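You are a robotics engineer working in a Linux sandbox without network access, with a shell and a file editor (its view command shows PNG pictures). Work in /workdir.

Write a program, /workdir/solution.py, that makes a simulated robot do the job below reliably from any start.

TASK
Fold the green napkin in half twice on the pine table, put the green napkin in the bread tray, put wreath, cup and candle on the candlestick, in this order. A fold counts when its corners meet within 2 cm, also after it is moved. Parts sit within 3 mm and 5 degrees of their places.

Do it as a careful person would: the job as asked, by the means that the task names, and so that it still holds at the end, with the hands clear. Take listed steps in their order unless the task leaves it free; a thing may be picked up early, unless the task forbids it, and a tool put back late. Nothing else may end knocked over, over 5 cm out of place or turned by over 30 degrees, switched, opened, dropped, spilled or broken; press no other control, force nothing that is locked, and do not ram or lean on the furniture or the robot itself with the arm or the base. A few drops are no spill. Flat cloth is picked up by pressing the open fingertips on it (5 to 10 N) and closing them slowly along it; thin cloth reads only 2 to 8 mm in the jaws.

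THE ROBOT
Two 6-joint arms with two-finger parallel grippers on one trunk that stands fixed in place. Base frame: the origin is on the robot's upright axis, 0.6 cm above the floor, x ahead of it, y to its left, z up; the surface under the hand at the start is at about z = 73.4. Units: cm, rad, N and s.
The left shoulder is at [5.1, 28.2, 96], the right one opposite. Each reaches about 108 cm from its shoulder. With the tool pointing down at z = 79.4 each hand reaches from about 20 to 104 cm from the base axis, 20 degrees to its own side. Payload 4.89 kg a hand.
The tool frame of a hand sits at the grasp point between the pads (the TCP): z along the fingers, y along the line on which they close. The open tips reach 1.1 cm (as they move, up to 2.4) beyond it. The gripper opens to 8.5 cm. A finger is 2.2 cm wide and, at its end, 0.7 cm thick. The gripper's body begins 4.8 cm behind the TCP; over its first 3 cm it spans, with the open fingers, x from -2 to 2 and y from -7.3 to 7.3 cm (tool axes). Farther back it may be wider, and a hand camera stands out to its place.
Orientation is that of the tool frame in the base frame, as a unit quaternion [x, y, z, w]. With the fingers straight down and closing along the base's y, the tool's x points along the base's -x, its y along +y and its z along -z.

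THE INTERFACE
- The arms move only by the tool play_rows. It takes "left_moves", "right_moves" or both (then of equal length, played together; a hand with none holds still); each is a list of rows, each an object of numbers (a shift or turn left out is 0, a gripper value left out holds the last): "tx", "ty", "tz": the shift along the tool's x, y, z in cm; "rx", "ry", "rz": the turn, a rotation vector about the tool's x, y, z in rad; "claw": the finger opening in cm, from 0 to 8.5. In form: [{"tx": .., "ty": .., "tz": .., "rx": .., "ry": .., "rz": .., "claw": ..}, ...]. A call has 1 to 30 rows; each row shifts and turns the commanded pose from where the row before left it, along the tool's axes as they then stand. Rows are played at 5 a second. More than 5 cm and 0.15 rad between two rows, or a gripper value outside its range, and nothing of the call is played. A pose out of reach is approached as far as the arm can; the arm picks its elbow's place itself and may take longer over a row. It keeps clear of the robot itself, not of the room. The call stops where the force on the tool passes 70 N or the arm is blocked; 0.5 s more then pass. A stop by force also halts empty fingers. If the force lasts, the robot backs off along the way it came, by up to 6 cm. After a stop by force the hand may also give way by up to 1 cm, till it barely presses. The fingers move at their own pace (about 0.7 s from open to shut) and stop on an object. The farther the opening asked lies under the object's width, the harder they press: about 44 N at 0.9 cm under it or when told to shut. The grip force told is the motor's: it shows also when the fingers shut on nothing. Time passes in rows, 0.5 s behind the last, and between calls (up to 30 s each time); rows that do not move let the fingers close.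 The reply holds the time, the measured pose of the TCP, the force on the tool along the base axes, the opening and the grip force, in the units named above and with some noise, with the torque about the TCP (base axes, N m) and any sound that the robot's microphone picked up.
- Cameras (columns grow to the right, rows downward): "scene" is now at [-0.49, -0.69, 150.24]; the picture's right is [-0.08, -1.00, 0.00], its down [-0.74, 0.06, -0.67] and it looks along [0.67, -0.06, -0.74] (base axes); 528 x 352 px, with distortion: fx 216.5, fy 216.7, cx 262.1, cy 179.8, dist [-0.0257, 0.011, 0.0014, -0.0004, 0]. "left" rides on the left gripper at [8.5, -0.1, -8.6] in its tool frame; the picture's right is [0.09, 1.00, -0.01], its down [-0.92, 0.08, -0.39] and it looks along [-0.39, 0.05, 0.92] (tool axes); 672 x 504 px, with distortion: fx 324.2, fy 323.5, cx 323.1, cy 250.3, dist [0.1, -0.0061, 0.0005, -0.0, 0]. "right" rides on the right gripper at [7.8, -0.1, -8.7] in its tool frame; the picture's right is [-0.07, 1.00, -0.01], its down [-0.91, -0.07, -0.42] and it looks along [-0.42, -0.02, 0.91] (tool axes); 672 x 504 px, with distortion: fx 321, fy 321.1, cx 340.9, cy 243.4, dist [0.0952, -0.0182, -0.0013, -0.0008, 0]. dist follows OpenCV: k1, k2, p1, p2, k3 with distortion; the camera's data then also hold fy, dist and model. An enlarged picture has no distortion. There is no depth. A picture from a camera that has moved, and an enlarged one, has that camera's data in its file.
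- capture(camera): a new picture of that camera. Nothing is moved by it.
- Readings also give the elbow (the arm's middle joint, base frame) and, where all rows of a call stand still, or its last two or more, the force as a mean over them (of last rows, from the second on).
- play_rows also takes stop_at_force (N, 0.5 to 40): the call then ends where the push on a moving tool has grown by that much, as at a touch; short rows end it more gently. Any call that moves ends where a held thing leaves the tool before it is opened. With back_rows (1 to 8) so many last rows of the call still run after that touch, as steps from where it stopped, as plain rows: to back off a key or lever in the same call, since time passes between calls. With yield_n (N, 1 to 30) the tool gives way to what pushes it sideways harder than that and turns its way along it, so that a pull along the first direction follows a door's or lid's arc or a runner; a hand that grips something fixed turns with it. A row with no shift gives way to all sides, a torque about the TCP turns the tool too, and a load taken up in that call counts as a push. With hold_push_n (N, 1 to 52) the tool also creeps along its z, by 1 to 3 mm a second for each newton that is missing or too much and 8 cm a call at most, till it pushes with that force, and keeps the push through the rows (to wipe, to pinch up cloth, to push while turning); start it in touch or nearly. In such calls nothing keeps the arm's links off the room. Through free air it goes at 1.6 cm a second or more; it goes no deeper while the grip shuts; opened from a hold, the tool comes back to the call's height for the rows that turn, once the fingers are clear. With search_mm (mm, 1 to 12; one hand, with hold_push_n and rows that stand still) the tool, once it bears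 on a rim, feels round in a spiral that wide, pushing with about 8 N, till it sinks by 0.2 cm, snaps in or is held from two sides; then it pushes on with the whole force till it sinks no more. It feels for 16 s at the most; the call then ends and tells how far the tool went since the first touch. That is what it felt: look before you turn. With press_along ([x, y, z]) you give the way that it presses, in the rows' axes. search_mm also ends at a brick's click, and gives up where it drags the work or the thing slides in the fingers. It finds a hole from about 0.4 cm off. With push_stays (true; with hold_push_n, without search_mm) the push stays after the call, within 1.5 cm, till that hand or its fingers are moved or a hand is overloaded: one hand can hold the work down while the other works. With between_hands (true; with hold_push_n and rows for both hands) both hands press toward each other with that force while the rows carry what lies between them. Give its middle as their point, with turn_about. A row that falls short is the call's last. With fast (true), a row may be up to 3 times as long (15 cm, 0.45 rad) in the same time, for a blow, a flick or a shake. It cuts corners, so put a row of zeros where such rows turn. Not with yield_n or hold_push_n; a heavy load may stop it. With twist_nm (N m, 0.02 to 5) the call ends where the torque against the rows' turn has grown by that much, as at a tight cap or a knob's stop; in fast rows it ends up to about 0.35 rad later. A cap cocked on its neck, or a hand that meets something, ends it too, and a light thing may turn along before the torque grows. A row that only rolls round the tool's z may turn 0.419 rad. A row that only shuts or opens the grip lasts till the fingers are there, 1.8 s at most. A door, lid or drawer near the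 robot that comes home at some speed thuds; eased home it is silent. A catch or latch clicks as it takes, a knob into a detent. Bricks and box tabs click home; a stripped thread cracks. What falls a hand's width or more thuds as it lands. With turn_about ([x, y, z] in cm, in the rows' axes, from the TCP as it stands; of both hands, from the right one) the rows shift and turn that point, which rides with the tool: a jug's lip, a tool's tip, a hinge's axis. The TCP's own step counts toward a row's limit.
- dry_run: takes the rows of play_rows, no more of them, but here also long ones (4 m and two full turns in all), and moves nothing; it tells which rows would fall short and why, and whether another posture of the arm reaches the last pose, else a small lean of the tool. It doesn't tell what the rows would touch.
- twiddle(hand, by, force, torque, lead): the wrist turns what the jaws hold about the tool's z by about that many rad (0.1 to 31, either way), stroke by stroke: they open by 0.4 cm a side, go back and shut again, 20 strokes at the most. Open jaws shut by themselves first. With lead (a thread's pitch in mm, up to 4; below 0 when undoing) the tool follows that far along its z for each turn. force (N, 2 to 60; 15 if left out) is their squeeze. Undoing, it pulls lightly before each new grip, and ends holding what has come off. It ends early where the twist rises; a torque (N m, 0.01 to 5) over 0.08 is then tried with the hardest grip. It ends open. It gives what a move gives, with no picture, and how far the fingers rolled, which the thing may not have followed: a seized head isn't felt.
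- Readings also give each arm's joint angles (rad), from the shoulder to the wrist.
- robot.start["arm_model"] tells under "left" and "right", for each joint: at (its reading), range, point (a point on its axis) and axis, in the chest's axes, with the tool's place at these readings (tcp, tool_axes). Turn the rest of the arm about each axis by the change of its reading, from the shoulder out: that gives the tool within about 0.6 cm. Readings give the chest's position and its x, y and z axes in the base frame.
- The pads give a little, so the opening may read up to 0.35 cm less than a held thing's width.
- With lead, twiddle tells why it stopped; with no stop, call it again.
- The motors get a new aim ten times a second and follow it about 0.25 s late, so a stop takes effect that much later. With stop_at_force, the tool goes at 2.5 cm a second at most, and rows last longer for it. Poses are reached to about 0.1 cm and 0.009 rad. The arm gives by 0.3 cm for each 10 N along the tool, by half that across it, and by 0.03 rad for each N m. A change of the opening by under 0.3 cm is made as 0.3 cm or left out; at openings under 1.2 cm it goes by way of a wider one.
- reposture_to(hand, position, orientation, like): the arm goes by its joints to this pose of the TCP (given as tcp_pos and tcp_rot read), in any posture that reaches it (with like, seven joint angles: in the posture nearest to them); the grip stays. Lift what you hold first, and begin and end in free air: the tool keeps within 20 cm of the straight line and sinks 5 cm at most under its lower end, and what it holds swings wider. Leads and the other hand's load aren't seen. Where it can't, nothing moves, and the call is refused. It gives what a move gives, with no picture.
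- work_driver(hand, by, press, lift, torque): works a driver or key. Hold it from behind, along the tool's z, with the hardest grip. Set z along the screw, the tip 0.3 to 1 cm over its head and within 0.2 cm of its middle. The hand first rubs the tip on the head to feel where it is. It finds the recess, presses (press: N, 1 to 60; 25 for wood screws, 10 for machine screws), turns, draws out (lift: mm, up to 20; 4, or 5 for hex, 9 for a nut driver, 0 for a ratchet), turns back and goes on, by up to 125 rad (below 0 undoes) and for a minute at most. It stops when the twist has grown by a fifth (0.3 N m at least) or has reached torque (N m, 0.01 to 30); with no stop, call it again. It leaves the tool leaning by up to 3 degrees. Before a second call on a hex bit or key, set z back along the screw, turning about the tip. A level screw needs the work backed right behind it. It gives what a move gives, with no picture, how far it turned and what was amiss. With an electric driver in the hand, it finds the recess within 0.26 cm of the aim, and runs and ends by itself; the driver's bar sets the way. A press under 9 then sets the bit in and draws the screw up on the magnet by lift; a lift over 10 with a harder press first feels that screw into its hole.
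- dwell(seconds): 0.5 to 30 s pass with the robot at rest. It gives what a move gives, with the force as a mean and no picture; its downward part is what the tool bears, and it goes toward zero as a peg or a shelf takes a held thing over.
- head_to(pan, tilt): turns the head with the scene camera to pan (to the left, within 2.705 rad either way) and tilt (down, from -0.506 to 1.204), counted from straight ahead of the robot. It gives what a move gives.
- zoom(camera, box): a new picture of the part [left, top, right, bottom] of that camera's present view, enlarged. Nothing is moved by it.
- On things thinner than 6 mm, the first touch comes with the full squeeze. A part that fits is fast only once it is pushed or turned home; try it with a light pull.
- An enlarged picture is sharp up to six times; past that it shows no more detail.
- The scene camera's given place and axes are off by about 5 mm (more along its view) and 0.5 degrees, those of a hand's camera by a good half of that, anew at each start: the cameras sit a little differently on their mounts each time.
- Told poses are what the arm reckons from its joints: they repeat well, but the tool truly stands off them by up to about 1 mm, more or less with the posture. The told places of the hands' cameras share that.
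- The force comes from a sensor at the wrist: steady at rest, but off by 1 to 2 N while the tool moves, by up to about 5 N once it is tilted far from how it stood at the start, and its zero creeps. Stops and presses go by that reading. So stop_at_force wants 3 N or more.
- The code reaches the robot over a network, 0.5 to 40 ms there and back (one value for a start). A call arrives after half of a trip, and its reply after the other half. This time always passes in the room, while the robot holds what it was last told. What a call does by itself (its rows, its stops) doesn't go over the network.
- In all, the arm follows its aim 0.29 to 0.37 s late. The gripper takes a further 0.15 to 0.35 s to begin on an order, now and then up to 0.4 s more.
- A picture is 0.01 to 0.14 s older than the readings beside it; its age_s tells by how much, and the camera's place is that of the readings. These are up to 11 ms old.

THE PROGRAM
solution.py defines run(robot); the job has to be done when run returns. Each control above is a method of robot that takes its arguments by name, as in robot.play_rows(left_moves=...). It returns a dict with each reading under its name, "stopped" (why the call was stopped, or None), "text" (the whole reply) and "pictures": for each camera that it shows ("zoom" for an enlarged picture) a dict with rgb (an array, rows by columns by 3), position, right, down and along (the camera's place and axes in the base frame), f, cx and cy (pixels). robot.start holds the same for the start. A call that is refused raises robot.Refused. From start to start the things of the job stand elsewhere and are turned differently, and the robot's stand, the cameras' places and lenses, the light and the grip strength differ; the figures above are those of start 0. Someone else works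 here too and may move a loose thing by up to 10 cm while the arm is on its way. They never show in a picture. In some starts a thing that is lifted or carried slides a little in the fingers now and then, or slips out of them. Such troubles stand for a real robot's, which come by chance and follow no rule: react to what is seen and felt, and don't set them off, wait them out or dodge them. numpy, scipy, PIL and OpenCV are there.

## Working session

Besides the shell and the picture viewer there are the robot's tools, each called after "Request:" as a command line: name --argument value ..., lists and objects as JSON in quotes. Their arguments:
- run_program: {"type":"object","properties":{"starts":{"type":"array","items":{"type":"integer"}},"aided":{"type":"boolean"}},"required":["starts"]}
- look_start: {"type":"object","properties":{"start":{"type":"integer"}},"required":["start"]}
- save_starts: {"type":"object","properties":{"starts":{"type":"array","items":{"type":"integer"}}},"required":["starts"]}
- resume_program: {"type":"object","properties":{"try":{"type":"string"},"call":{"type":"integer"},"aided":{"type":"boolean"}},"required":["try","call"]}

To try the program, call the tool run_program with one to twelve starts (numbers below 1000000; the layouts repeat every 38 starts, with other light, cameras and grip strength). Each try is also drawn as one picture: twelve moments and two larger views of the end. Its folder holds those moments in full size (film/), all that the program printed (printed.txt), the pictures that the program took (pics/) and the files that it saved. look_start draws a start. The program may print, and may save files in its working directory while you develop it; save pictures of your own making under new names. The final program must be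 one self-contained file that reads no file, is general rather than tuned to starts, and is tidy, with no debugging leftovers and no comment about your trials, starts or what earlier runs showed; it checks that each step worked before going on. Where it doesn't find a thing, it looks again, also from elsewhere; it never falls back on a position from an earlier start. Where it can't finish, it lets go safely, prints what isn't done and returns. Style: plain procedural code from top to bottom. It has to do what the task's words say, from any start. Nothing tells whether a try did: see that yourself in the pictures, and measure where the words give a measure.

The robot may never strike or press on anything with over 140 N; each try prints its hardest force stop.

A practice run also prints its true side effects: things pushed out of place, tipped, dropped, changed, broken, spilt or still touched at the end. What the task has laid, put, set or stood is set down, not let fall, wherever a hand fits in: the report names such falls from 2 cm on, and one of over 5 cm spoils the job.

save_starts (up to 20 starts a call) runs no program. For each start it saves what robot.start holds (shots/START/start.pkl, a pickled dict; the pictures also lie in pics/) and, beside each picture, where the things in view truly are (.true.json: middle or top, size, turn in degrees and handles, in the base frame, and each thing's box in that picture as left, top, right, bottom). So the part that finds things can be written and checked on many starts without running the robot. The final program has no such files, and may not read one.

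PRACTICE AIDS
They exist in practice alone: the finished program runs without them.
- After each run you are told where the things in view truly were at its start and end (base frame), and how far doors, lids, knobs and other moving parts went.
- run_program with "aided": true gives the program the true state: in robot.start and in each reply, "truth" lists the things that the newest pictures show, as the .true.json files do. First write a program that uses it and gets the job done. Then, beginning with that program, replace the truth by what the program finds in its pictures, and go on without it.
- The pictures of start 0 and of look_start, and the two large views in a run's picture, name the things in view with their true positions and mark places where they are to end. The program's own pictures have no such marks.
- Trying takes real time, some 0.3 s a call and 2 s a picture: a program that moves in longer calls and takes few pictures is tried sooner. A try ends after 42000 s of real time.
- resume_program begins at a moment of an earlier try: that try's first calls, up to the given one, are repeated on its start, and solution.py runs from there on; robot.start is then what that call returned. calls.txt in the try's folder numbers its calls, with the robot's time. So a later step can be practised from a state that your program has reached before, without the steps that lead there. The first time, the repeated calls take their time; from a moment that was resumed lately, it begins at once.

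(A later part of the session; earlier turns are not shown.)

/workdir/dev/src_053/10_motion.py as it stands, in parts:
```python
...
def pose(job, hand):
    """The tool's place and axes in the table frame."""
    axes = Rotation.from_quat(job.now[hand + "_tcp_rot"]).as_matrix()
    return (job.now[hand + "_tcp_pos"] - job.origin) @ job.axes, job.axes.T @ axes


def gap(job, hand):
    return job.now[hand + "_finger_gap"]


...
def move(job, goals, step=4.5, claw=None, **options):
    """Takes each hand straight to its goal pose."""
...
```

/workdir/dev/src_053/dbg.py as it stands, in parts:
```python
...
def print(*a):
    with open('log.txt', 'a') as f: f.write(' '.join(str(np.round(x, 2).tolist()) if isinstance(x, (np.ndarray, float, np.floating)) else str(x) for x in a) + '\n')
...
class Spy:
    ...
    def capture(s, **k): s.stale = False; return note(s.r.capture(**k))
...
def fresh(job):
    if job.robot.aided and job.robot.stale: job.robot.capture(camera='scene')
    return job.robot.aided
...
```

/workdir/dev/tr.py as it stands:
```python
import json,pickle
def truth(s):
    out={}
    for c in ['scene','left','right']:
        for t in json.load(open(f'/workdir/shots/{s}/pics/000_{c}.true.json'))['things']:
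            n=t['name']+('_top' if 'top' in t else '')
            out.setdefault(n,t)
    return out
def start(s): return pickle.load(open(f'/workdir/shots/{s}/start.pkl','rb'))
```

```bash
cd /workdir; ls runs/062_start2007; sed -n 222,245p runs/062_start2007/calls.txt | cut -c1-420; cat runs/062_start2007/printed.txt
```

```text
calls.txt
film
film.png
pics
printed.txt
solution.py
222 208.6 s capture
223 208.8 s dry_run
224 211.3 s play_rows
225 211.3 s capture
226 211.3 s zoom
227 213.6 s play_rows
228 213.6 s capture
229 213.6 s zoom
230 216.3 s play_rows
231 218.1 s play_rows
232 220.2 s play_rows
233 223.6 s play_rows
234 223.6 s capture
235 223.7 s zoom
236 226.1 s play_rows
237 229.1 s play_rows
238 231.2 s play_rows
239 233.4 s play_rows
240 235.3 s play_rows
241 236.3 s play_rows
242 236.3 s dry_run
243 237.6 s play_rows
244 239.8 s play_rows
245 239.9 s capture
Stopped because the candlestick was not found. Not done: wreath on the candlestick, cup on the candlestick, candle in the candlestick.
```

```bash
cd /workdir; cat dev/src/00_head.py dev/src/10_motion.py dev/src/20_pictures.py
```

```text
"""Folds the napkin twice, lays it in the tray, and puts wreath, cup and candle on the candlestick.

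Lengths are in cm and angles in rad. Places are given in the table frame: its origin lies on the
near edge of the table top, x points across the table away from the robot, y to the left, z up.
"""
from types import SimpleNamespace

import cv2
import numpy as np
from scipy import ndimage
from scipy.optimize import least_squares
from scipy.signal import fftconvolve
from scipy.spatial.transform import Rotation

HANDS = ("left", "right")
CAMERAS = ("scene", *HANDS)
SIDE = {"left": 1, "right": -1}
UP = np.array([0.0, 0.0, 1.0])
DOWN = np.diag([-1.0, 1.0, -1.0])   # tool axes with the fingers straight down
CLEAR = 16.0                        # height at which a hand passes over everything on the table
PITCH = 0.25                        # spacing of the points on a map of the table
SLANT = 0.67                        # lean that puts a hand's camera straight above its fingertips

# Nominal shapes. A round thing is known by a circle (radius, height) and by its colour in a band of radii;
# all its circular edges lie in the range of rims. A seat's height is a share of the candlestick's.
STICK = SimpleNamespace(name="candlestick", radius=4.8, height=0.3, colour="brass", band=(0.0, 4.6), rims=(4.4, 5.2))
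WREATH = SimpleNamespace(name="wreath", radius=2.2, height=1.5, colour="leaf", band=(2.2, 4.0), rims=(1.85, 2.8),
                         width=5.2, grip=1.15, seat=0.10)
CUP = SimpleNamespace(name="cup", radius=2.65, height=1.5, colour="grey", band=(1.2, 2.7), rims=(2.2, 2.95),
                      width=5.4, grip=0.95, seat=0.74)
SOCKET_RIMS = (0.95, 1.45)
STEM_RIMS = (0.9, 2.0)
CANDLE_WIDTH = 2.1
NAPKIN_WIDTH = 40.0
NAPKIN_COLOUR = np.array([0.735, 1.0, 0.64])

# Where to look from: a hand at this offset from the middle of the work area, or the scene camera (None).
CLOTH_VIEWS = [None, (0, 10), (0, -10)]
TRAY_VIEWS = [None, (0, -30), (-10, -20), (5, -15)]
PART_VIEWS = [(0, 33), None, (-12, 36), (12, 36), (0, 15), (0, -25)]


# ---------------------------------------------------------------- geometry

def turn_x(angle):
    return Rotation.from_rotvec([angle, 0, 0]).as_matrix()


def turn_y(angle):
    return Rotation.from_rotvec([0, angle, 0]).as_matrix()


def turn_z(angle):
    return Rotation.from_rotvec([0, 0, angle]).as_matrix()


def along(angle):
    """The level unit vector with this heading."""
    return np.stack([np.cos(angle), np.sin(angle), 0 * angle], axis=-1)


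def heading_of(vector):
    return float(np.arctan2(vector[1], vector[0]))


def wrap(angle, period=2 * np.pi):
    return (angle + period / 2) % period - period / 2


def at_height(point, z):
    return np.array([point[0], point[1], z], float)


def moved(points, pivot, turn, by):
    return pivot + by + (points - pivot) @ turn_z(turn).T


def lean_and_yaw(axes):
    """Tool axes as a lean from straight down (two numbers) and a yaw."""
    pivot = np.cross(UP, -axes[:, 2])
    sine = np.linalg.norm(pivot)
    lean = pivot / max(sine, 1e-9) * np.arctan2(sine, -axes[2, 2])
    level = Rotation.from_rotvec(-lean).as_matrix() @ axes @ DOWN
    return np.array([lean[0], lean[1], heading_of(level[:, 0])])


def between(start, end, share):
    """A pose on the way between two others. The yaw never passes the wrist's stop."""
    a, b = lean_and_yaw(start[1]), lean_and_yaw(end[1])
    lean_x, lean_y, yaw = a + share * (b - a)
    axes = Rotation.from_rotvec([lean_x, lean_y, 0]).as_matrix() @ turn_z(yaw) @ DOWN
    return start[0] + share * (end[0] - start[0]), axes


def tip_reach(opening):
    return float(np.interp(opening, [0, 2, 4, 6, 8.5], [2.46, 2.47, 2.31, 1.95, 1.15]))


def tips_at(point, axes, opening=0.0):
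    """The tool pose that has the middle between the fingertips at this point."""
    return np.asarray(point, float) - axes[:, 2] * tip_reach(opening), axes


# ---------------------------------------------------------------- moving

def pose(job, hand):
    """The tool's place and axes in the table frame."""
    axes = Rotation.from_quat(job.now[hand + "_tcp_rot"]).as_matrix()
    return (job.now[hand + "_tcp_pos"] - job.origin) @ job.axes, job.axes.T @ axes


def gap(job, hand):
    return job.now[hand + "_finger_gap"]


def rows_through(start, poses, claws):
    rows = []
    for goal, claw in zip(poses, claws):
        shift = (goal[0] - start[0]) @ start[1]
        turn = Rotation.from_matrix(start[1].T @ goal[1]).as_rotvec()
        row = dict(zip(("tx", "ty", "tz", "rx", "ry", "rz"), map(float, [*shift, *turn])))
        if claw is not None:
            row["claw"] = float(claw)
        rows.append(row)
        start = goal
    return rows


def play(job, rows, **options):
    """Plays rows for one or both hands. Returns why they ended early, or None."""
    for first in range(0, len(next(iter(rows.values()))), 30):
        moves = {hand + "_moves": some[first:first + 30] for hand, some in rows.items()}
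        job.now = job.robot.play_rows(**moves, **options)
        if job.now["stopped"]:
            return job.now["stopped"]
        if "out of reach" in job.now["text"]:
            return "out of reach"
    return None


def follow(job, paths, claws=None, **options):
    """Takes each hand through its list of poses, one row for each."""
    rows = {}
    for hand, poses in paths.items():
        openings = claws if isinstance(claws, list) else [claws] * len(poses)
        rows[hand] = rows_through(pose(job, hand), poses, openings)
    return play(job, rows, **options)


def move(job, goals, step=4.5, claw=None, **options):
    """Takes each hand straight to its goal pose."""
    count = 1
    for hand, goal in goals.items():
        way = [between(pose(job, hand), goal, k / 8) for k in range(9)]
        turn = 8 * max(Rotation.from_matrix(a[1].T @ b[1]).magnitude() for a, b in zip(way, way[1:]))
        length = np.linalg.norm(way[-1][0] - way[0][0])
        count = max(count, int(np.ceil(length / step)), int(np.ceil(turn / 0.14)))
    paths = {hand: [between(pose(job, hand), goal, (k + 1) / count) for k in range(count)]
             for hand, goal in goals.items()}
    return follow(job, paths, claw, **options)


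def shift(job, hands, by, **options):
    return move(job, {hand: (pose(job, hand)[0] + by, pose(job, hand)[1]) for hand in hands}, **options)


def in_reach(job, paths):
    """Whether the hands could go through these poses from where they are."""
    moves = {}
    for hand, poses in paths.items():
        way = [pose(job, hand)]
        for goal in poses:
            way += [between(way[-1], goal, share) for share in (1 / 3, 2 / 3, 1)]
        moves[hand + "_moves"] = rows_through(way[0], way[1:], [None] * len(way))
    return "fall short" not in job.robot.dry_run(**moves)["text"]


def clear_of_stick(job, poses):
    """Whether a hand in these poses keeps off the candlestick. Balls stand for fingers, body and camera."""
    balls = np.array([[0, 0, 0, 3], [0, 4, -5, 3], [0, -4, -5, 3], [0, 0, -10, 4.5], [0, 0, -17, 5.5], [8.7, 0, -9.7, 2.6]])
    for place, axes in poses:
        centres = place + balls[:, :3] @ axes.T - job.socket
        centres[:, 2] = np.maximum(centres[:, 2], 0)
        if np.any(np.linalg.norm(centres, axis=1) < balls[:, 3] + 2.8):
            return False
    return True


def set_claw(job, hand, opening):
    return play(job, {hand: [{"claw": opening}, {}, {}]})


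def rise(job, hands, **options):
    low = [hand for hand in hands if pose(job, hand)[0][2] < CLEAR - 1]
    if low:
        move(job, {hand: (at_height(pose(job, hand)[0], CLEAR), pose(job, hand)[1]) for hand in low}, **options)


def park(job, hands=HANDS):
    """Raises the hands out of the scene camera's view of the table."""
    rise(job, hands)
    goals = {}
    for hand in hands:
        place = at_height((np.array([52.0, 27.0 * SIDE[hand], 0]) - job.origin) @ job.axes, 45)
        if np.linalg.norm(place - pose(job, hand)[0]) > 3:
            goals[hand] = place, turn_z(np.clip(lean_and_yaw(pose(job, hand)[1])[2], -2.2, 2.2)) @ DOWN
    if goals:
        move(job, goals)
# ---------------------------------------------------------------- pictures

def camera_pose(job, picture):
    """A picture's viewpoint and axes (right, down, along) in the table frame, with the mount's error taken out."""
    axes = np.column_stack([picture["right"], picture["down"], picture["along"]])
    error, mount = job.mount_error[picture["camera"]], picture["mount"]
    place = picture["position"] + mount @ error[:3]
    axes = Rotation.from_rotvec(mount @ error[3:]).as_matrix() @ axes
    return (place - job.origin) @ job.axes, job.axes.T @ axes


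def project(job, picture, points):
    """Pixel columns and rows of points in the table frame; far outside for points out of view."""
    place, axes = camera_pose(job, picture)
    seen = (points - place) @ axes
    depth = np.maximum(seen[..., 2], 1e-3)
    x, y = np.clip(seen[..., 0] / depth, -1.7, 1.7), np.clip(seen[..., 1] / depth, -1.7, 1.7)
    k1, k2, p1, p2, k3 = picture.get("dist", np.zeros(5))
    r2 = x * x + y * y
    gain = 1 + r2 * (k1 + r2 * (k2 + r2 * k3))
    x, y = x * gain + 2 * p1 * x * y + p2 * (r2 + 2 * x * x), y * gain + 2 * p2 * x * y + p1 * (r2 + 2 * y * y)
    return picture["cx"] + picture["f"] * x, picture["cy"] + picture.get("fy", picture["f"]) * y


def colours(job, picture, points):
    """The colours at a two-dimensional array of points; NaN outside the picture."""
    u, v = project(job, picture, points)
    rgb = picture["rgb"] * job.gains[picture["camera"]]
    return cv2.remap(*map(np.float32, (rgb, u, v)), cv2.INTER_LINEAR, borderValue=(np.nan,) * 3)


def look(job, camera, points=None):
    """A new picture, enlarged on the given points if there are any."""
    whole = job.robot.capture(camera=camera)["pictures"][camera]
    extra = {"camera": camera, "mount": np.column_stack([whole["right"], whole["down"], whole["along"]])}
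    whole = {**whole, **extra}
    if points is None:
        return whole
    u, v = project(job, whole, points)
    size = np.array(whole["rgb"].shape[1::-1])
    low, high = np.array([u.min(), v.min()]), np.array([u.max(), v.max()])
    margin = np.maximum(size / 6 - (high - low), 2) / 2
    box = np.clip([low - margin, high + margin], 0, size).astype(int).ravel()
    if min(box[2:] - box[:2]) < 16:
        return whole
    return {**job.robot.zoom(camera=camera, box=box.tolist())["pictures"]["zoom"], **extra}


def circle(centre, radius, count=24):
    return centre + radius * along(np.arange(count) * 2 * np.pi / count)


def grid(centre, half, pitch):
    """A level square of points round a centre. The first index runs along x."""
    steps = np.arange(-half, half + pitch / 2, pitch)
    x, y = np.meshgrid(steps, steps, indexing="ij")
    return centre + np.stack([x, y, 0 * x], axis=-1)


def profiles(start, end, offsets, count=40):
    """Rows of points across a line. Positive offsets lie to its right."""
    return np.linspace(start, end, count)[:, None] + offsets[:, None] * along(heading_of(end - start) - np.pi / 2)


def is_green(rgb):
    return rgb[..., 1] > 1.06 * np.maximum(rgb[..., 0], rgb[..., 2]) + 3


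def is_wood(rgb):
    return (rgb[..., 0] > 0.98 * rgb[..., 1]) & (rgb[..., 0] > 1.25 * rgb[..., 2] + 4)


def rectangle(centre, heading, length, width):
    """Corners in anticlockwise order. For heading 0: near left, near right, far right, far left."""
    signs = np.array([[-1, 1, 0], [-1, -1, 0], [1, -1, 0], [1, 1, 0]])
    return centre + signs * [length / 2, width / 2, 0] @ turn_z(heading).T


def box_round(points, margin):
    centre, size, degrees = cv2.minAreaRect(points[:, :2].astype(np.float32))
    return rectangle(at_height(centre, points[0, 2]), np.radians(degrees), *np.add(size, 2 * margin))


def side_lengths(corners):
    return np.linalg.norm(np.roll(corners, -1, axis=0) - corners, axis=1)


def sides(corners):
    return list(zip(corners, np.roll(corners, -1, axis=0)))


def right_of(points, start, end):
    """How far points lie to the right of a line, which is outside for the sides of an outline."""
    return (points - start) @ along(heading_of(end - start) - np.pi / 2)


def outside(points, corners):
    return np.max([right_of(points, *side) for side in sides(corners)], axis=0)
```

```bash
cd /workdir; cat dev/src/25_things.py dev/src/90_run.py dev/src/dbg.py; cat dev/mkres2.py dev/final.sh dev/mk.sh; ls dev
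```

```text
# ---------------------------------------------------------------- finding things

def table_map(job, picture, z):
    """A picture redrawn as seen from straight above, and sorted by colour against the table top's own."""
    points = grid(at_height(job.middle, z), 70, PITCH)
    rgb = cv2.GaussianBlur(colours(job, picture, points), (3, 3), 0)
    tints = np.log(rgb + 8) @ np.array([[1, -1, 0], [0, 1, -1], [0, 1, 0]]).T
    wood = tints[is_wood(rgb) & np.all(np.abs(points - job.middle)[..., :2] < [24, 42], axis=-1)]
    usual = np.median(wood[wood[:, 2] >= np.median(wood[:, 2])], axis=0) if len(wood) else np.nan
    redder, yellower, lighter = np.moveaxis(tints - usual, -1, 0)
    bare = (np.abs(redder) < 0.1) & (np.abs(yellower) < 0.12) & (lighter > -0.45)
    return points, rgb, {
        "cloth": ndimage.binary_closing(is_green(rgb), np.ones((15, 15))) & ~bare,   # with its pale stripes
        "leaf": (redder < -0.26) & (yellower > -0.25) | is_green(rgb),
        "grey": (redder < -0.04) & (redder + yellower < -0.15) & ~is_green(rgb),
        "brass": (redder > -0.15) & (yellower > -0.05),
        "red": (redder > 0.22) & (redder > yellower + 0.15),
        "dark": (lighter < -0.62) & ~is_green(rgb) & (points[..., 0] > 0),
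        "bare": bare,
    }


def read_map(job, values, points):
    cells = np.moveaxis(points - job.middle, -1, 0)[:2] / PITCH + len(values) // 2
    return ndimage.map_coordinates(values, cells, order=1, mode="nearest")


def in_work_area(job, points):
    return np.all(np.abs(points - job.middle)[..., :2] < [40, 55], axis=-1)


def find_patch(job, picture, colour, width, length, z):
    """The rectangle round the patch of this colour that comes closest to the given size, or None."""
    points, _, masks = table_map(job, picture, z)
    rim = min(0.3 * width, 6.0)
    closed = cv2.morphologyEx(masks[colour].astype(np.uint8), cv2.MORPH_CLOSE, np.ones([1 + 2 * round(rim / 2)] * 2))
    cores, count = ndimage.label(ndimage.distance_transform_edt(ndimage.binary_fill_holes(closed)) * PITCH > rim)
    best, least = None, 0.5
    for label in range(1, count + 1):
        corners = box_round(points[cores == label], rim)
        misfit = np.abs(np.log(np.sort(side_lengths(corners)[:2]) / [width, length])).sum()
        if misfit < least and in_work_area(job, corners.mean(axis=0)):
            best, least = corners, misfit
    return best


def find_tray(job, picture):
    """The square that has a dark band inside it and bare table round it, or None."""
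    points, _, masks = table_map(job, picture, 1.5)
    shade = ndimage.gaussian_filter(np.float32(masks["dark"]) - masks["bare"], 1.5)
    best, most = None, 0.9
    for heading in np.arange(-np.pi / 4, np.pi / 4, 0.03):
        places = moved(points[::2, ::2], job.middle, heading, 0)
        turned = read_map(job, shade, places)
        sums = {cells: cv2.boxFilter(turned, -1, (cells, cells), normalize=False) for cells in range(43, 74, 2)}
        allowed = in_work_area(job, places)
        for cells in range(51, 66, 2):
            score = allowed * (2 * sums[cells] - sums[cells - 8] - sums[cells + 8]) / (16 * cells)
            if score.max() > most:
                most, width = score.max(), 2 * PITCH * cells
                best = rectangle(places.reshape(-1, 3)[score.argmax()], heading, width, width)
    job.dbg = most  #DBG
    return best


def roundness(rgb, radii, pitch):
    """For each radius and each place on a map, how well edges follow all quarters of that circle (at most 1)."""
    slopes = np.gradient(cv2.GaussianBlur(np.log(rgb + 15), (0, 0), 0.8), axis=(0, 1))
    edges = np.nan_to_num(((slopes[0] + 1j * slopes[1]) ** 2).sum(axis=2))
    edges /= np.abs(edges) + 0.002
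    offsets = np.round(grid(np.zeros(3), int(max(radii) / pitch) + 3, 1)) @ [1, 1j, 0]
    scores = []
    for radius in radii:
        arc = np.exp(-(np.abs(offsets) - radius / pitch) ** 2) * (offsets.real > 0) * (offsets.imag >= 0)
        quarters = [np.rot90(arc / arc.sum(), k) * np.exp(-2j * np.angle(offsets)) for k in range(4)]
        scores.append(np.min([fftconvolve(edges, quarter, "same").real for quarter in quarters], axis=0))
    return np.array(scores)


def find_leaves(job, picture):
    """The middle of a ring of leaves that has nothing green round it, or None."""
    points, _, masks = table_map(job, picture, WREATH.height)
    distance = np.linalg.norm(grid(np.zeros(3), 8, PITCH), axis=-1)
    leaves, beyond = np.abs(distance - 3.4) < 1.2, np.abs(distance - 7) < 1
    score = fftconvolve(masks["leaf"], leaves / leaves.sum() - 3 * beyond / beyond.sum(), "same")
    score *= in_work_area(job, points) & (outside(points, job.napkin) > 1)
    return points.reshape(-1, 3)[score.argmax()] if score.max() > 0.27 else None


def find_round_thing(job, picture, thing):
    """Roughly where a round thing stands on the table beside the napkin, or None."""
    if thing is STICK and job.wreathed:
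        return find_leaves(job, picture)
    points, rgb, masks = table_map(job, picture, thing.height)
    distance = np.linalg.norm(grid(np.zeros(3), 5, PITCH), axis=-1)
    band = (distance >= thing.band[0]) & (distance <= thing.band[1])
    score = roundness(rgb, thing.radius * np.array([0.93, 1, 1.07]), PITCH).max(axis=0)
    score *= fftconvolve(masks[thing.colour], band / band.sum(), "same")
    score *= in_work_area(job, points) & (outside(points, job.napkin) > 1)
    if thing is not STICK:
        score *= np.linalg.norm((points - job.socket)[..., :2], axis=-1) > 3
    return points.reshape(-1, 3)[score.argmax()] if score.max() > 0.3 else None


def concentricity(job, picture, centre, rims):
    """How well the edges along spokes from a centre fall on the same radii."""
    spokes = circle(0, 1, 120)[:, None] * np.arange(*rims, 0.02)[:, None]
    rgb = ndimage.gaussian_filter1d(np.log(colours(job, picture, centre + spokes) + 15), 0.8, axis=1)
    edges = np.nan_to_num((np.gradient(rgb, axis=1) ** 2).sum(axis=2))
    return ((edges / (edges + 0.0005)).mean(axis=0) ** 3).sum()


def find_circles(job, picture, guess, rims, spread):
    """The common middle of level circles near a guess and the radius of the clearest, or None."""
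    pitch = 0.025 + 0.006 * rims[1]
    points, radii = grid(guess, rims[1] + spread + 0.2, pitch), np.arange(*rims, pitch)
    score = np.maximum(roundness(colours(job, picture, points), radii, pitch) - 0.3, 0)
    score *= np.linalg.norm(points - guess, axis=-1) < spread
    row, column = np.unravel_index((score ** 2).sum(axis=0).argmax(), score.shape[1:])
    job.dbg = score[:, row, column].max() + 0.3  #DBG
    if not score.any():
        return None
    centre = points[row, column]
    for half, step in ((0.3, 0.06), (0.06, 0.02)):
        centre = max(grid(centre, half, step).reshape(-1, 3), key=lambda place: concentricity(job, picture, place, rims))
    return centre, radii[score[:, row, column].argmax()]


def look_for_circles(job, camera, guess, rims, spread):
    return find_circles(job, look(job, camera, circle(guess, rims[1] + spread + 0.5)), guess, rims, spread)


def look_at_table(job):
    return look(job, "scene", rectangle(job.middle, 0, 74, 116))


def look_from_above(job, offset):
    """A hand camera's picture from high above a place this far from the middle of the work area."""
    hand = "left" if offset[1] >= 0 else "right"
    park(job, [other for other in HANDS if other != hand])
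    rise(job, [hand])
    move(job, {hand: (at_height(job.middle[:2] + offset, 33), turn_z(-SIDE[hand] * np.pi / 2) @ DOWN)}, claw=8.5)
    return look(job, hand)


def search(job, name, offsets, finder, *description):
    """Looks for a thing from one viewpoint after another. An offset of None stands for the scene camera."""
    for offset in offsets:
        if offset is None:
            park(job)
        found = finder(job, look_at_table(job) if offset is None else look_from_above(job, offset), *description)
        if found is not None:
            return found
        print("  not seen", name, offset)  #DBG
    raise RuntimeError(f"the {name} was not found")


# ---------------------------------------------------------------- the job

def let_go_safely(job):
    """Sets down whatever the hands still hold."""
    put_back(job)
    for hand in HANDS:
        if holds_cloth(job, [hand]):
            shift(job, [hand], (3.5 - pose(job, hand)[0][2]) * UP, step=0.5, stop_at_force=4)
            set_claw(job, hand, 4)


def run(robot):
    job = SimpleNamespace(robot=robot, now=robot.start, origin=np.array([0, 0, 73.8]), axes=np.eye(3),
                          middle=np.array([65.0, 0, 0]), socket=None, wreathed=False, picked_at=None,
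                          gains=dict.fromkeys(CAMERAS, 1.0), mount_error=dict.fromkeys(CAMERAS, np.zeros(6)))
    job.robot = Spy(robot); variant(job)  #DBG
    steps = [("finding the table and the napkin", survey), ("the first fold", fold_first), ("the second fold", fold_second),
             ("napkin in the tray", put_in_tray), ("wreath on the candlestick", put_wreath),
             ("cup on the candlestick", put_cup), ("candle in the candlestick", put_candle)]
    steps = steps[:V.get("steps", 7)]  #DBG
    try:
        while steps:
            steps[0][1](job)
            steps.pop(0)
    except (RuntimeError, robot.Refused) as trouble:
        print(f"Stopped because {trouble}. Not done: {', '.join(name for name, _ in steps)}.")
        print(traceback.format_exc())  #DBG
        let_go_safely(job)
    park(job)


# ---- development aids
import pickle, traceback
def print(*a):
    with open('log.txt', 'a') as f: f.write(' '.join(str(np.round(x, 2).tolist()) if isinstance(x, (np.ndarray, float, np.floating)) else str(x) for x in a) + '\n')
TRUTH = {}
FULL = {'candlestick': 'brass candlestick', 'wreath': 'leaf wreath', 'cup': 'drip cup', 'candle': 'red candle', 'tray': 'bread tray', 'napkin': 'green napkin'}
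def note(r):
    for t in r.get('truth', []): TRUTH[t['name'] + ('_top' if 'top' in t else '')] = t
    return r
class Spy:
    def __init__(s, robot): s.r = robot; s.aided = 'truth' in robot.start; note(robot.start); s.stale = True
    def __getattr__(s, k): return getattr(s.r, k)
    def capture(s, **k): s.stale = False; return note(s.r.capture(**k))
    def play_rows(s, **k): s.stale = True; return s.r.play_rows(**k)
def fresh(job):
    if job.robot.aided and job.robot.stale: job.robot.capture(camera='scene')
    return job.robot.aided
def tc(job, name): return (np.array(TRUTH[FULL[name]]['centre']) - job.origin) @ job.axes
def check(job, name, place, *more):
    print('  t', job.now['time'], name, 'seen off', (place - (tc(job, name) if fresh(job) else 0))[:2], *more)
def result(job, name):
    if fresh(job):
        t = TRUTH[FULL[name]]; s = TRUTH[FULL['candlestick']]
        print('  t', job.now['time'], 'RESULT', name, (tc(job, name) - tc(job, 'candlestick'))[:2], 'bottom/s', round((t['foot_top_z'][0] - s['foot_top_z'][0]) / s['size'][2], 3), 'tilt', t['tilt'], 's', s['size'][2])
def napkin_truth(job, tag, *more):
    if not fresh(job): return print('t', job.now['time'], tag, *more)
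    t = TRUTH['green napkin']; C = (np.array(t['own_corners']) - job.origin) @ job.axes
    if not ORDER: ORDER.extend(int(np.argmin(np.linalg.norm(C - c, axis=1))) for c in job.napkin)
    C = C[ORDER]
    print('t', job.now['time'], tag, ' '.join('%.1f,%.1f' % tuple(c[:2]) for c in C), 'top %.1f' % (t['top_z'] - job.origin[2]), *more)
    return C
_look = look; COUNT = [0]
def look(job, camera, points=None):
    pic = _look(job, camera, points); COUNT[0] += 1
    names = [f.name for f in traceback.extract_stack()[:-1] if not f.name.startswith(('look', '<', 'search'))]
    state = {k: v for k, v in vars(job).items() if k not in ('robot', 'now', 'dbg', 'room')}
    pickle.dump({'pic': pic, 'truth': dict(TRUTH), **state, 'now': {k: v for k, v in job.now.items() if k.startswith(('left_', 'right_', 'time'))}}, open('%03d_%s_%s.pkl' % (COUNT[0], names[-1], camera), 'wb'))
    return pic
_play = play
def play(job, rows, **options):
    why = _play(job, rows, **options)
    if why and 'as was asked' not in why: print('  t', job.now['time'], 'ENDED', why[:80], [l[:200] for l in job.now['text'].split('\n') if 'out of reach' in l], [f.name for f in traceback.extract_stack()[-6:-1]])
    return why
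def fold_truth(job, *more):
    if not fresh(job): return print('t', job.now['time'], 'FOLD', *more)
    t = TRUTH['green napkin']; C = ((np.array(t['own_corners']) - job.origin) @ job.axes)[ORDER]
    print('t', job.now['time'], 'FOLD', ' '.join('%.1f,%.1f,%.1f' % tuple(c) for c in C), '| pairs %.1f %.1f' % (np.linalg.norm(C[0] - C[3]), np.linalg.norm(C[1] - C[2])), 'max %.2f' % np.linalg.norm(C[:, None] - C, axis=2).max(), 'top %.1f' % (t['top_z'] - job.origin[2]), *more)
ORDER = []
V = {}; V1 = {}; V2 = {}
"""mkres2.py body.py 'V.update(...)' : debug build that resumes at the tray with the frame from the truth"""
import sys,subprocess
body=open(sys.argv[1]).read().replace('tray = find_tray(job, look_at_table(job))',"tray = rectangle(at_height(tc(job, 'tray'), 1.5), np.radians(TRUTH['bread tray']['yaw']) - heading_of(job.axes[:, 0]), 27.5, 27.5)")
open('pr.py','w').write(f'''
def variant(job): pass
def run(robot):
    job = SimpleNamespace(robot=Spy(robot), now=robot.start, gains=dict.fromkeys(CAMERAS, 1.0), mount_error=dict.fromkeys(CAMERAS, np.zeros(6)))
    job.robot.aided = True; fresh(job); ORDER.extend(range(4))
    tb = TRUTH['pine table_top']; F = turn_z(np.radians(tb['yaw'] + 180)); O = np.array(tb['top']) - 35 * F[:, 0]; O -= F[:, 1] * (O @ F[:, 1])
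    job.origin, job.axes = O, F
    trial(job)
{body}
{sys.argv[2]}
''')
subprocess.run('sh mk.sh ../pr.py',shell=True)
cd /workdir/dev/src
python3 - <<'P'
import glob,re
s=''
for f in sorted(glob.glob('[0-9]*.py')):
    t=''.join(l for l in open(f) if not l.rstrip().endswith('#DBG')).strip('\n')
    s+=('\n\n\n' if s else '')+t
open('/workdir/solution.py','w').write(s+'\n')
P
python3 -m pyflakes /workdir/solution.py; python3 -m py_compile /workdir/solution.py; wc /workdir/solution.py
cd /workdir/dev/src; cat [0-9]*.py dbg.py $1 > /workdir/solution.py; python3 -m pyflakes /workdir/solution.py 2>/dev/null || python3 -m py_compile /workdir/solution.py
all.txt
b1.py
b2.py
c1.py
cloth_smooth_try.py
e1.py
e10.py
e11.py
e12.py
e13.py
e14.py
e15.py
e16.py
e17.py
e18.py
e19.py
e2.py
e20.py
e21.py
e22.py
e23.py
e24.py
e25.py
e26.py
e27.py
e28.py
e29.py
e3.py
e30.py
e31.py
e32.py
e33.py
e4.py
e5.py
e6.py
e7.py
e8.py
e9.py
ed.py
final.sh
final_045.py
final_053.py
final_057.py
final_061.py
final_062.py
fs.py
fs2.py
geo.py
ld.py
lib0.py
lib1.py
lint.py
logs.sh
m0.png
m12.png
m24.png
m3.py
m36.png
m4.py
mk.sh
mkres.py
mkres2.py
mont.py
mont2.py
p1.py
p2.py
p3.py
p4.py
p5.py
p6.py
p7.py
pr.py
ps.py
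ps2.py
src
src_053
src_bak_044
t14.py
t15.py
t16.py
t17.py
t18.py
t19.py
t20.py
t21.py
t22.py
t23.py
t24.py
t25.py
t26.py
t27.py
t28.py
t29.py
t30.py
t31.py
t32.py
t33.py
t34.py
t35.py
t_c.py
t_cal.py
t_col.py
t_col2.py
t_det.py
t_e.py
t_k.py
t_w.py
t_x.py
tr.py
v.png
```

```bash
cd /workdir; cat > solution.py <<'E'
import json
def run(robot):
    print(robot.start["text"][:1500])
    r = robot.capture(camera="scene")
    for t in r["truth"]:
        if any(k in t["name"] for k in ("wreath", "candlestick")):
            print(json.dumps(t))
    robot.capture(camera="left")
E
sed -n 245,300p runs/062_start2007/calls.txt | tr '\n' ';'
```

```text
245 239.9 s capture;246 239.9 s zoom;247 241.1 s play_rows;248 243.6 s play_rows;249 243.6 s capture;250 245.5 s play_rows;251 245.5 s capture;252 245.6 s zoom;253 245.9 s dry_run;254 248.9 s play_rows;255 249.0 s capture;256 249.0 s zoom;257 250.3 s play_rows;258 253.3 s play_rows;259 253.4 s capture;260 253.4 s zoom;261 253.7 s dry_run;262 256.8 s play_rows;263 256.8 s capture;264 256.8 s zoom;265 258.0 s play_rows;266 260.7 s play_rows;267 260.7 s capture;268 262.9 s play_rows;269 262.9 s capture;270 265.0 s play_rows;271 265.0 s capture;272 267.4 s play_rows;273 270.1 s play_rows;274 270.1 s capture;275 273.0 s play_rows;
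```

Request:
resume_program --try "062_start2007" --call 232 --aided true

```text
start 2007: the program ran to its end; ended at 220 s after 2 calls; force stops 0; side effects: candle wreath is still touched; picture: runs/063_start2007/film.png
truly, at the start (base frame, cm): green napkin middle [62.3, -12.4, 74.9], its own corners [[43.2, 8.4, 74.9], [41.6, -31.6, 74.9], [81.5, -33.2, 74.9], [83.1, 6.8, 74.9]], 100% lying open; pine table top [68.2, -62.2, 74.9], turned 177.0 degrees; bread tray top [52.6, -47.8, 75.5], turned -94.0 degrees; brass candlestick middle [88.2, 3.2, 79.6], turned 4.0 degrees; leaf wreath middle [65.2, 27.2, 75.7], turned 22.0 degrees; drip cup middle [71.9, 14.6, 75.7], turned -99.0 degrees; red candle middle [46.5, 19.8, 76.2], turned -176.0 degrees; candle rest middle [46.5, 20.7, 75.4], turned -138.0 degrees; bread tray middle [52.6, -47.8, 76.1], turned -94.0 degrees
truly, at the end (base frame, cm): green napkin middle [52.6, -47.1, 76.1], its own corners [[45.1, -38.0, 76.6], [45.2, -38.1, 76.3], [45.0, -38.0, 76.2], [44.7, -38.2, 76.7]], 25% lying open; pine table top [68.2, -62.2, 74.9], turned 177.0 degrees; bread tray top [52.6, -47.8, 75.5], turned -94.0 degrees; brass candlestick middle [88.2, 3.2, 79.6], turned 4.0 degrees; leaf wreath middle [65.3, 27.0, 88.8], turned 22.0 degrees; drip cup middle [71.9, 14.6, 75.7], turned -99.0 degrees; red candle middle [46.5, 19.8, 76.2], turned -176.0 degrees; candle rest middle [46.5, 20.7, 75.4], turned -138.0 degrees
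time: 220.2
left_tcp_pos: [64.68, 26.69, 90.88]
left_tcp_rot: [0.909, 0.256, 0.317, -0.088]
left_wrist_force: [-2.7, -0.1, -0.9]
left_moment: [-0.01, -0.31, -0.19]
left_finger_gap: 5.01
left_grasp_force: 24.7
left_joint angles: [0.202, 0.393, 0.0, 2.07, 2.988, 2.007, -2.51]
left_elbow: [21.79, 38.0, 135.31]
right_tcp_pos: [52.3, -27.14, 119.83]
right_tcp_rot: [-0.356, 0.935, 0.001, -0.003]
right_wrist_force: [0.4, 0.2, 0.0]
right_moment: [-0.03, 0.05, 0.01]
right_finger_gap: 1.52
right_grasp_force: 0.0
right_joint angles: [0.031, -0.045, 0.0, 1.471, 1.421, 1.571, -0.696]
right_elbow: [4.0, -41.4, 138.51]
left joints allow a turn about the tool's z of: [0.524, -5.411]
chest position: [0.01, 0.01, 96.01]
chest axes: [[1.0, 0.0, -0.0001], [0.0, 1.0, 0.0], [0.0001, 0.0, 1.0]]
head pan, tilt: [0.0, 0.852]
{"name": "brass candlestick", "centre": [88.2, 3.2, 79.6], "size": [9.4, 9.4, 9.4], "yaw": 4.0, "tilt": 0, "foot_top_z": [74.9, 84.3]}
{"name": "leaf wreath", "centre": [65.3, 27.0, 88.8], "size": [8.8, 10.2, 1.5], "yaw": 22.0, "tilt": 0, "foot_top_z": [88.0, 89.6]}
```

Request:
resume_program --try "062_start2007" --call 233 --aided true

```text
start 2007: the program ran to its end; ended at 224 s after 2 calls; force stops 0; side effects: the hand isn't clear of candle wreath; picture: runs/064_start2007/film.png
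truly, at the start (base frame, cm): green napkin middle [62.3, -12.4, 74.9], its own corners [[43.2, 8.4, 74.9], [41.6, -31.6, 74.9], [81.5, -33.2, 74.9], [83.1, 6.8, 74.9]], 100% lying open; pine table top [68.2, -62.2, 74.9], turned 177.0 degrees; bread tray top [52.6, -47.8, 75.5], turned -94.0 degrees; brass candlestick middle [88.2, 3.2, 79.6], turned 4.0 degrees; leaf wreath middle [65.2, 27.2, 75.7], turned 22.0 degrees; drip cup middle [71.9, 14.6, 75.7], turned -99.0 degrees; red candle middle [46.5, 19.8, 76.2], turned -176.0 degrees; candle rest middle [46.5, 20.7, 75.4], turned -138.0 degrees; bread tray middle [52.6, -47.8, 76.1], turned -94.0 degrees
truly, at the end (base frame, cm): green napkin middle [52.6, -47.1, 76.1], its own corners [[45.1, -38.0, 76.6], [45.2, -38.1, 76.3], [45.0, -38.0, 76.2], [44.7, -38.2, 76.7]], 25% lying open; pine table top [68.2, -62.2, 74.9], turned 177.0 degrees; bread tray top [52.6, -47.8, 75.5], turned -94.0 degrees; brass candlestick middle [88.2, 3.1, 79.6], turned 4.0 degrees; leaf wreath middle [88.0, 4.0, 83.5], turned 17.0 degrees; drip cup middle [71.9, 14.6, 75.7], turned -99.0 degrees; red candle middle [46.5, 19.8, 76.2], turned -176.0 degrees
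time: 223.5
left_tcp_pos: [87.67, 2.79, 88.5]
left_tcp_rot: [0.909, 0.257, 0.316, -0.09]
left_wrist_force: [-2.8, 0.2, 0.5]
left_moment: [-0.04, -0.28, -0.17]
left_finger_gap: 4.0
left_grasp_force: 0.0
left_joint angles: [0.438, 1.038, 0.0, 0.901, 2.347, 2.117, -2.267]
left_elbow: [38.89, 25.8, 117.61]
right_tcp_pos: [52.28, -27.13, 119.84]
right_tcp_rot: [-0.356, 0.935, 0.001, -0.002]
right_wrist_force: [0.4, 0.2, -0.2]
right_moment: [-0.02, 0.05, 0.01]
right_finger_gap: 1.52
right_grasp_force: 0.0
right_joint angles: [0.031, -0.045, 0.0, 1.471, 1.421, 1.571, -0.696]
right_elbow: [4.0, -41.4, 138.51]
left joints allow a turn about the tool's z of: [0.698, -5.236]
chest position: [-0.0, 0.01, 96.01]
chest axes: [[1.0, -0.0001, 0.0], [0.0001, 1.0, 0.0], [0.0, 0.0, 1.0]]
head pan, tilt: [0.0, 0.852]
stopped in row 12 (left hand): the held thing left the tool; the commanded pose is now the measured one
{"name": "brass candlestick", "centre": [88.2, 3.1, 79.6], "size": [9.4, 9.4, 9.4], "yaw": 4.0, "tilt": 0, "foot_top_z": [74.9, 84.3]}
{"name": "leaf wreath", "centre": [88.0, 4.0, 83.5], "size": [8.8, 10.2, 1.5], "yaw": 17.0, "tilt": 45, "foot_top_z": [79.4, 87.6]}
```

```bash
cd /workdir/dev; cat > b3.py <<'E'
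def show(job, tag):
    fresh(job); t = TRUTH['leaf wreath']; s = TRUTH['brass candlestick']
    print(tag, 't', job.now['time'], 'tcp', np.array(job.now['left_tcp_pos']), 'gap', gap(job, 'left'), 'F', np.array(job.now['left_wrist_force']), 'wreath', t['centre'], 'tilt', t['tilt'], t['foot_top_z'], 'stick', s['centre'], job.now.get('stopped'))
def trial(job):
    place, axes = pose(job, 'left')
    goal = (np.array([87.67, 2.79, 88.5]) - job.origin) @ job.axes
    show(job, 'start')
    for share in (0.7, 0.8, 0.87, 0.94, 1.0):
        move(job, {'left': (place + share * (goal - place), axes)}, step=3)
        show(job, share)
        job.robot.capture(camera='left')
E
python3 mkres2.py b3.py ""
```

```text
(no output)
```

Request:
resume_program --try "062_start2007" --call 232 --aided true

```text
start 2007: the program ran to its end; ended at 227 s after 16 calls; force stops 0; side effects: candle wreath is still touched; picture: runs/065_start2007/film.png
truly, at the start (base frame, cm): green napkin middle [62.3, -12.4, 74.9], its own corners [[43.2, 8.4, 74.9], [41.6, -31.6, 74.9], [81.5, -33.2, 74.9], [83.1, 6.8, 74.9]], 100% lying open; pine table top [68.2, -62.2, 74.9], turned 177.0 degrees; bread tray top [52.6, -47.8, 75.5], turned -94.0 degrees; brass candlestick middle [88.2, 3.2, 79.6], turned 4.0 degrees; leaf wreath middle [65.2, 27.2, 75.7], turned 22.0 degrees; drip cup middle [71.9, 14.6, 75.7], turned -99.0 degrees; red candle middle [46.5, 19.8, 76.2], turned -176.0 degrees; candle rest middle [46.5, 20.7, 75.4], turned -138.0 degrees; bread tray middle [52.6, -47.8, 76.1], turned -94.0 degrees
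truly, at the end (base frame, cm): green napkin middle [52.6, -47.1, 76.1], its own corners [[45.1, -38.0, 76.6], [45.2, -38.1, 76.3], [45.0, -38.0, 76.2], [44.7, -38.2, 76.7]], 25% lying open; pine table top [68.2, -62.2, 74.9], turned 177.0 degrees; bread tray top [52.6, -47.8, 75.5], turned -94.0 degrees; brass candlestick middle [88.2, 3.2, 79.6], turned 4.0 degrees; leaf wreath middle [87.1, 4.4, 83.8], turned 33.0 degrees; drip cup middle [71.9, 14.6, 75.7], turned -99.0 degrees; red candle middle [46.5, 19.8, 76.2], turned -176.0 degrees
```

```bash
cd /workdir; cat $(ls -d runs/* | tail -1)/log.txt; cp dev/final_062.py solution.py; wc -l solution.py
```

```text
start t 220.2 tcp [64.68, 26.69, 90.88] gap 5.01 F [-2.7, -0.1, -0.9] wreath [65.3, 27.0, 88.8] tilt 0 [88.0, 89.6] stick [88.2, 3.2, 79.6] None
0.7 t 222.6 tcp [80.83, 9.94, 89.11] gap 5.01 F [-2.8, 0.3, -0.2] wreath [81.4, 10.3, 87.0] tilt 0 [86.3, 87.8] stick [88.2, 3.2, 79.6] None
0.8 t 223.7 tcp [83.09, 7.68, 88.93] gap 5.01 F [-2.7, 0.7, -0.8] wreath [83.7, 8.0, 86.9] tilt 0 [86.1, 87.6] stick [88.2, 3.2, 79.6] None
0.87 t 224.6 tcp [84.63, 5.84, 88.87] gap 5.01 F [-2.8, 0.2, -0.6] wreath [85.2, 6.2, 86.8] tilt 0 [86.0, 87.6] stick [88.2, 3.2, 79.6] None
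  t 225.9 ENDED stopped in row 1 (left hand): the held thing left the tool; the commanded pose i [] ['<module>', 'run', 'trial', 'move', 'follow']
0.94 t 225.9 tcp [86.28, 4.23, 88.64] gap 4.0 F [-2.6, 0.4, 0.9] wreath [86.9, 5.1, 83.4] tilt 51 [78.3, 88.5] stick [88.2, 3.2, 79.6] stopped in row 1 (left hand): the held thing left the tool; the commanded pose is now the measured one
  t 226.8 ENDED stopped in row 1 (left hand): the held thing left the tool; the commanded pose i [] ['<module>', 'run', 'trial', 'move', 'follow']
1.0 t 226.8 tcp [87.32, 3.11, 88.62] gap 4.0 F [-3.1, 0.8, 1.3] wreath [87.1, 4.4, 83.8] tilt 41 [79.3, 88.3] stick [88.2, 3.2, 79.6] stopped in row 1 (left hand): the held thing left the tool; the commanded pose is now the measured one
1353 solution.py
```

```bash
cd /workdir; cmp solution.py dev/final_062.py && echo restored; ls runs/062_start2007/pics | tail -22; cat dev/m4.py; cat dev/ld.py | head -40
```

```text
restored
275_zoom.json
275_zoom.png
278_left.json
278_left.png
279_zoom.json
279_zoom.png
282_scene.json
282_scene.png
283_zoom.json
283_zoom.png
286_left.json
286_left.png
287_zoom.json
287_zoom.png
290_left.json
290_left.png
292_left.json
292_left.png
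294_left.json
294_left.png
298_right.json
298_right.png
import sys,cv2,numpy as np,glob
W=int(sys.argv[1]); H=W*3//4; per=2000//W; ims=[]
for a in sys.argv[2:]:
    d,ns=a.split(':')
    for n in ns.split(','):
        f=glob.glob(f'/workdir/runs/{d}/pics/{int(n):03d}_*.png')[0]
        im=cv2.imread(f); k=min(W/im.shape[1],H/im.shape[0]); im=cv2.resize(im,None,fx=k,fy=k,interpolation=cv2.INTER_AREA); o=np.zeros((H,W,3),np.uint8); o[:im.shape[0],:im.shape[1]]=im[:H,:W]
        cv2.putText(o,f.split('start')[1].replace('/pics','')[:-4],(5,15),0,0.5,(0,255,255),1); ims.append(o)
per=min(per,len(ims))
while len(ims)%per: ims.append(ims[0]*0)
cv2.imwrite('/workdir/dev/v.png',np.vstack([np.hstack(ims[i:i+per]) for i in range(0,len(ims),per)]))
import pickle,glob,re,time,os,sys
src=''.join(open(f).read() for f in sorted(glob.glob('/workdir/dev/src/[0-9]*.py')))
exec(src)
def load(d,n): return pickle.load(open(f'{d}/{n}.pkl','rb'))
def newjob(origin=(0,0,74),axes=np.eye(3)):
    return SimpleNamespace(origin=np.array(origin,float),axes=axes,mount_error={c:np.zeros(6) for c in ('scene',)+HANDS},middle=np.array([65.,0,0]))
sys.path.insert(0,'/workdir/dev')
import tr
def shot(s):
    T=tr.truth(s); st=tr.start(s); tb=T['pine table_top']; F=turn_z(np.radians(tb['yaw']+180)); O=np.array(tb['top'])-35*F[:,0]; O-=F[:,1]*(O@F[:,1])
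    job=newjob(O,F); job.middle=np.array([30.,0,0]); pics={}
    for c,p in st['pictures'].items(): pics[c]={**p,'camera':c,'mount':np.column_stack([p['right'],p['down'],p['along']])}
    return job,pics,T
def jobof(D):
    job=newjob(D['origin'],D['axes']); job.mount_error=D['mount_error']; job.middle=np.array([30.,0,0]); job.now=D['now']; return job
def tpos(job,T,n): return (np.array(T[n]['centre'])-job.origin)@job.axes if n in T else None
np.set_printoptions(precision=2,suppress=True,linewidth=200)
def sheet(ims,per,name='v.png'):
    ims=[np.nan_to_num(i).clip(0,255).astype(np.uint8) for i in ims]
    while len(ims)%per: ims.append(ims[0]*0)
    cv2.imwrite('/workdir/dev/'+name,np.vstack([np.hstack(ims[i:i+per]) for i in range(0,len(ims),per)])[:,:,::-1])
def state(f):
    D=pickle.load(open(f,'rb')); pic=D.pop('pic'); T=D.pop('truth'); return SimpleNamespace(**D),pic,T
def files(pat): return sorted(glob.glob('/workdir/runs/'+pat))
```

```bash
cd /workdir; ls runs/062_start2007/pics/*.png | tail -22 | xargs -n1 basename | tr '\n' ' '; ls runs/065_start2007/pics/*.png | xargs -n1 basename | tr '\n' ' '; ls runs/064_start2007/pics/*.png | xargs -n1 basename | tr '\n' ' '
```

```text
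242_left.png 246_left.png 247_zoom.png 249_left.png 250_zoom.png 256_left.png 257_zoom.png 268_left.png 269_zoom.png 272_left.png 274_scene.png 275_zoom.png 278_left.png 279_zoom.png 282_scene.png 283_zoom.png 286_left.png 287_zoom.png 290_left.png 292_left.png 294_left.png 298_right.png 261_scene.png 263_scene.png 264_left.png 266_scene.png 267_left.png 269_scene.png 270_left.png 272_scene.png 273_left.png 275_scene.png 276_left.png 262_scene.png 263_left.png 
```

```bash
cd /workdir/dev; python3 m4.py 660 '062_start2007:257,269,275,279' '065_start2007:270,276'
```

```text
(no output)
```

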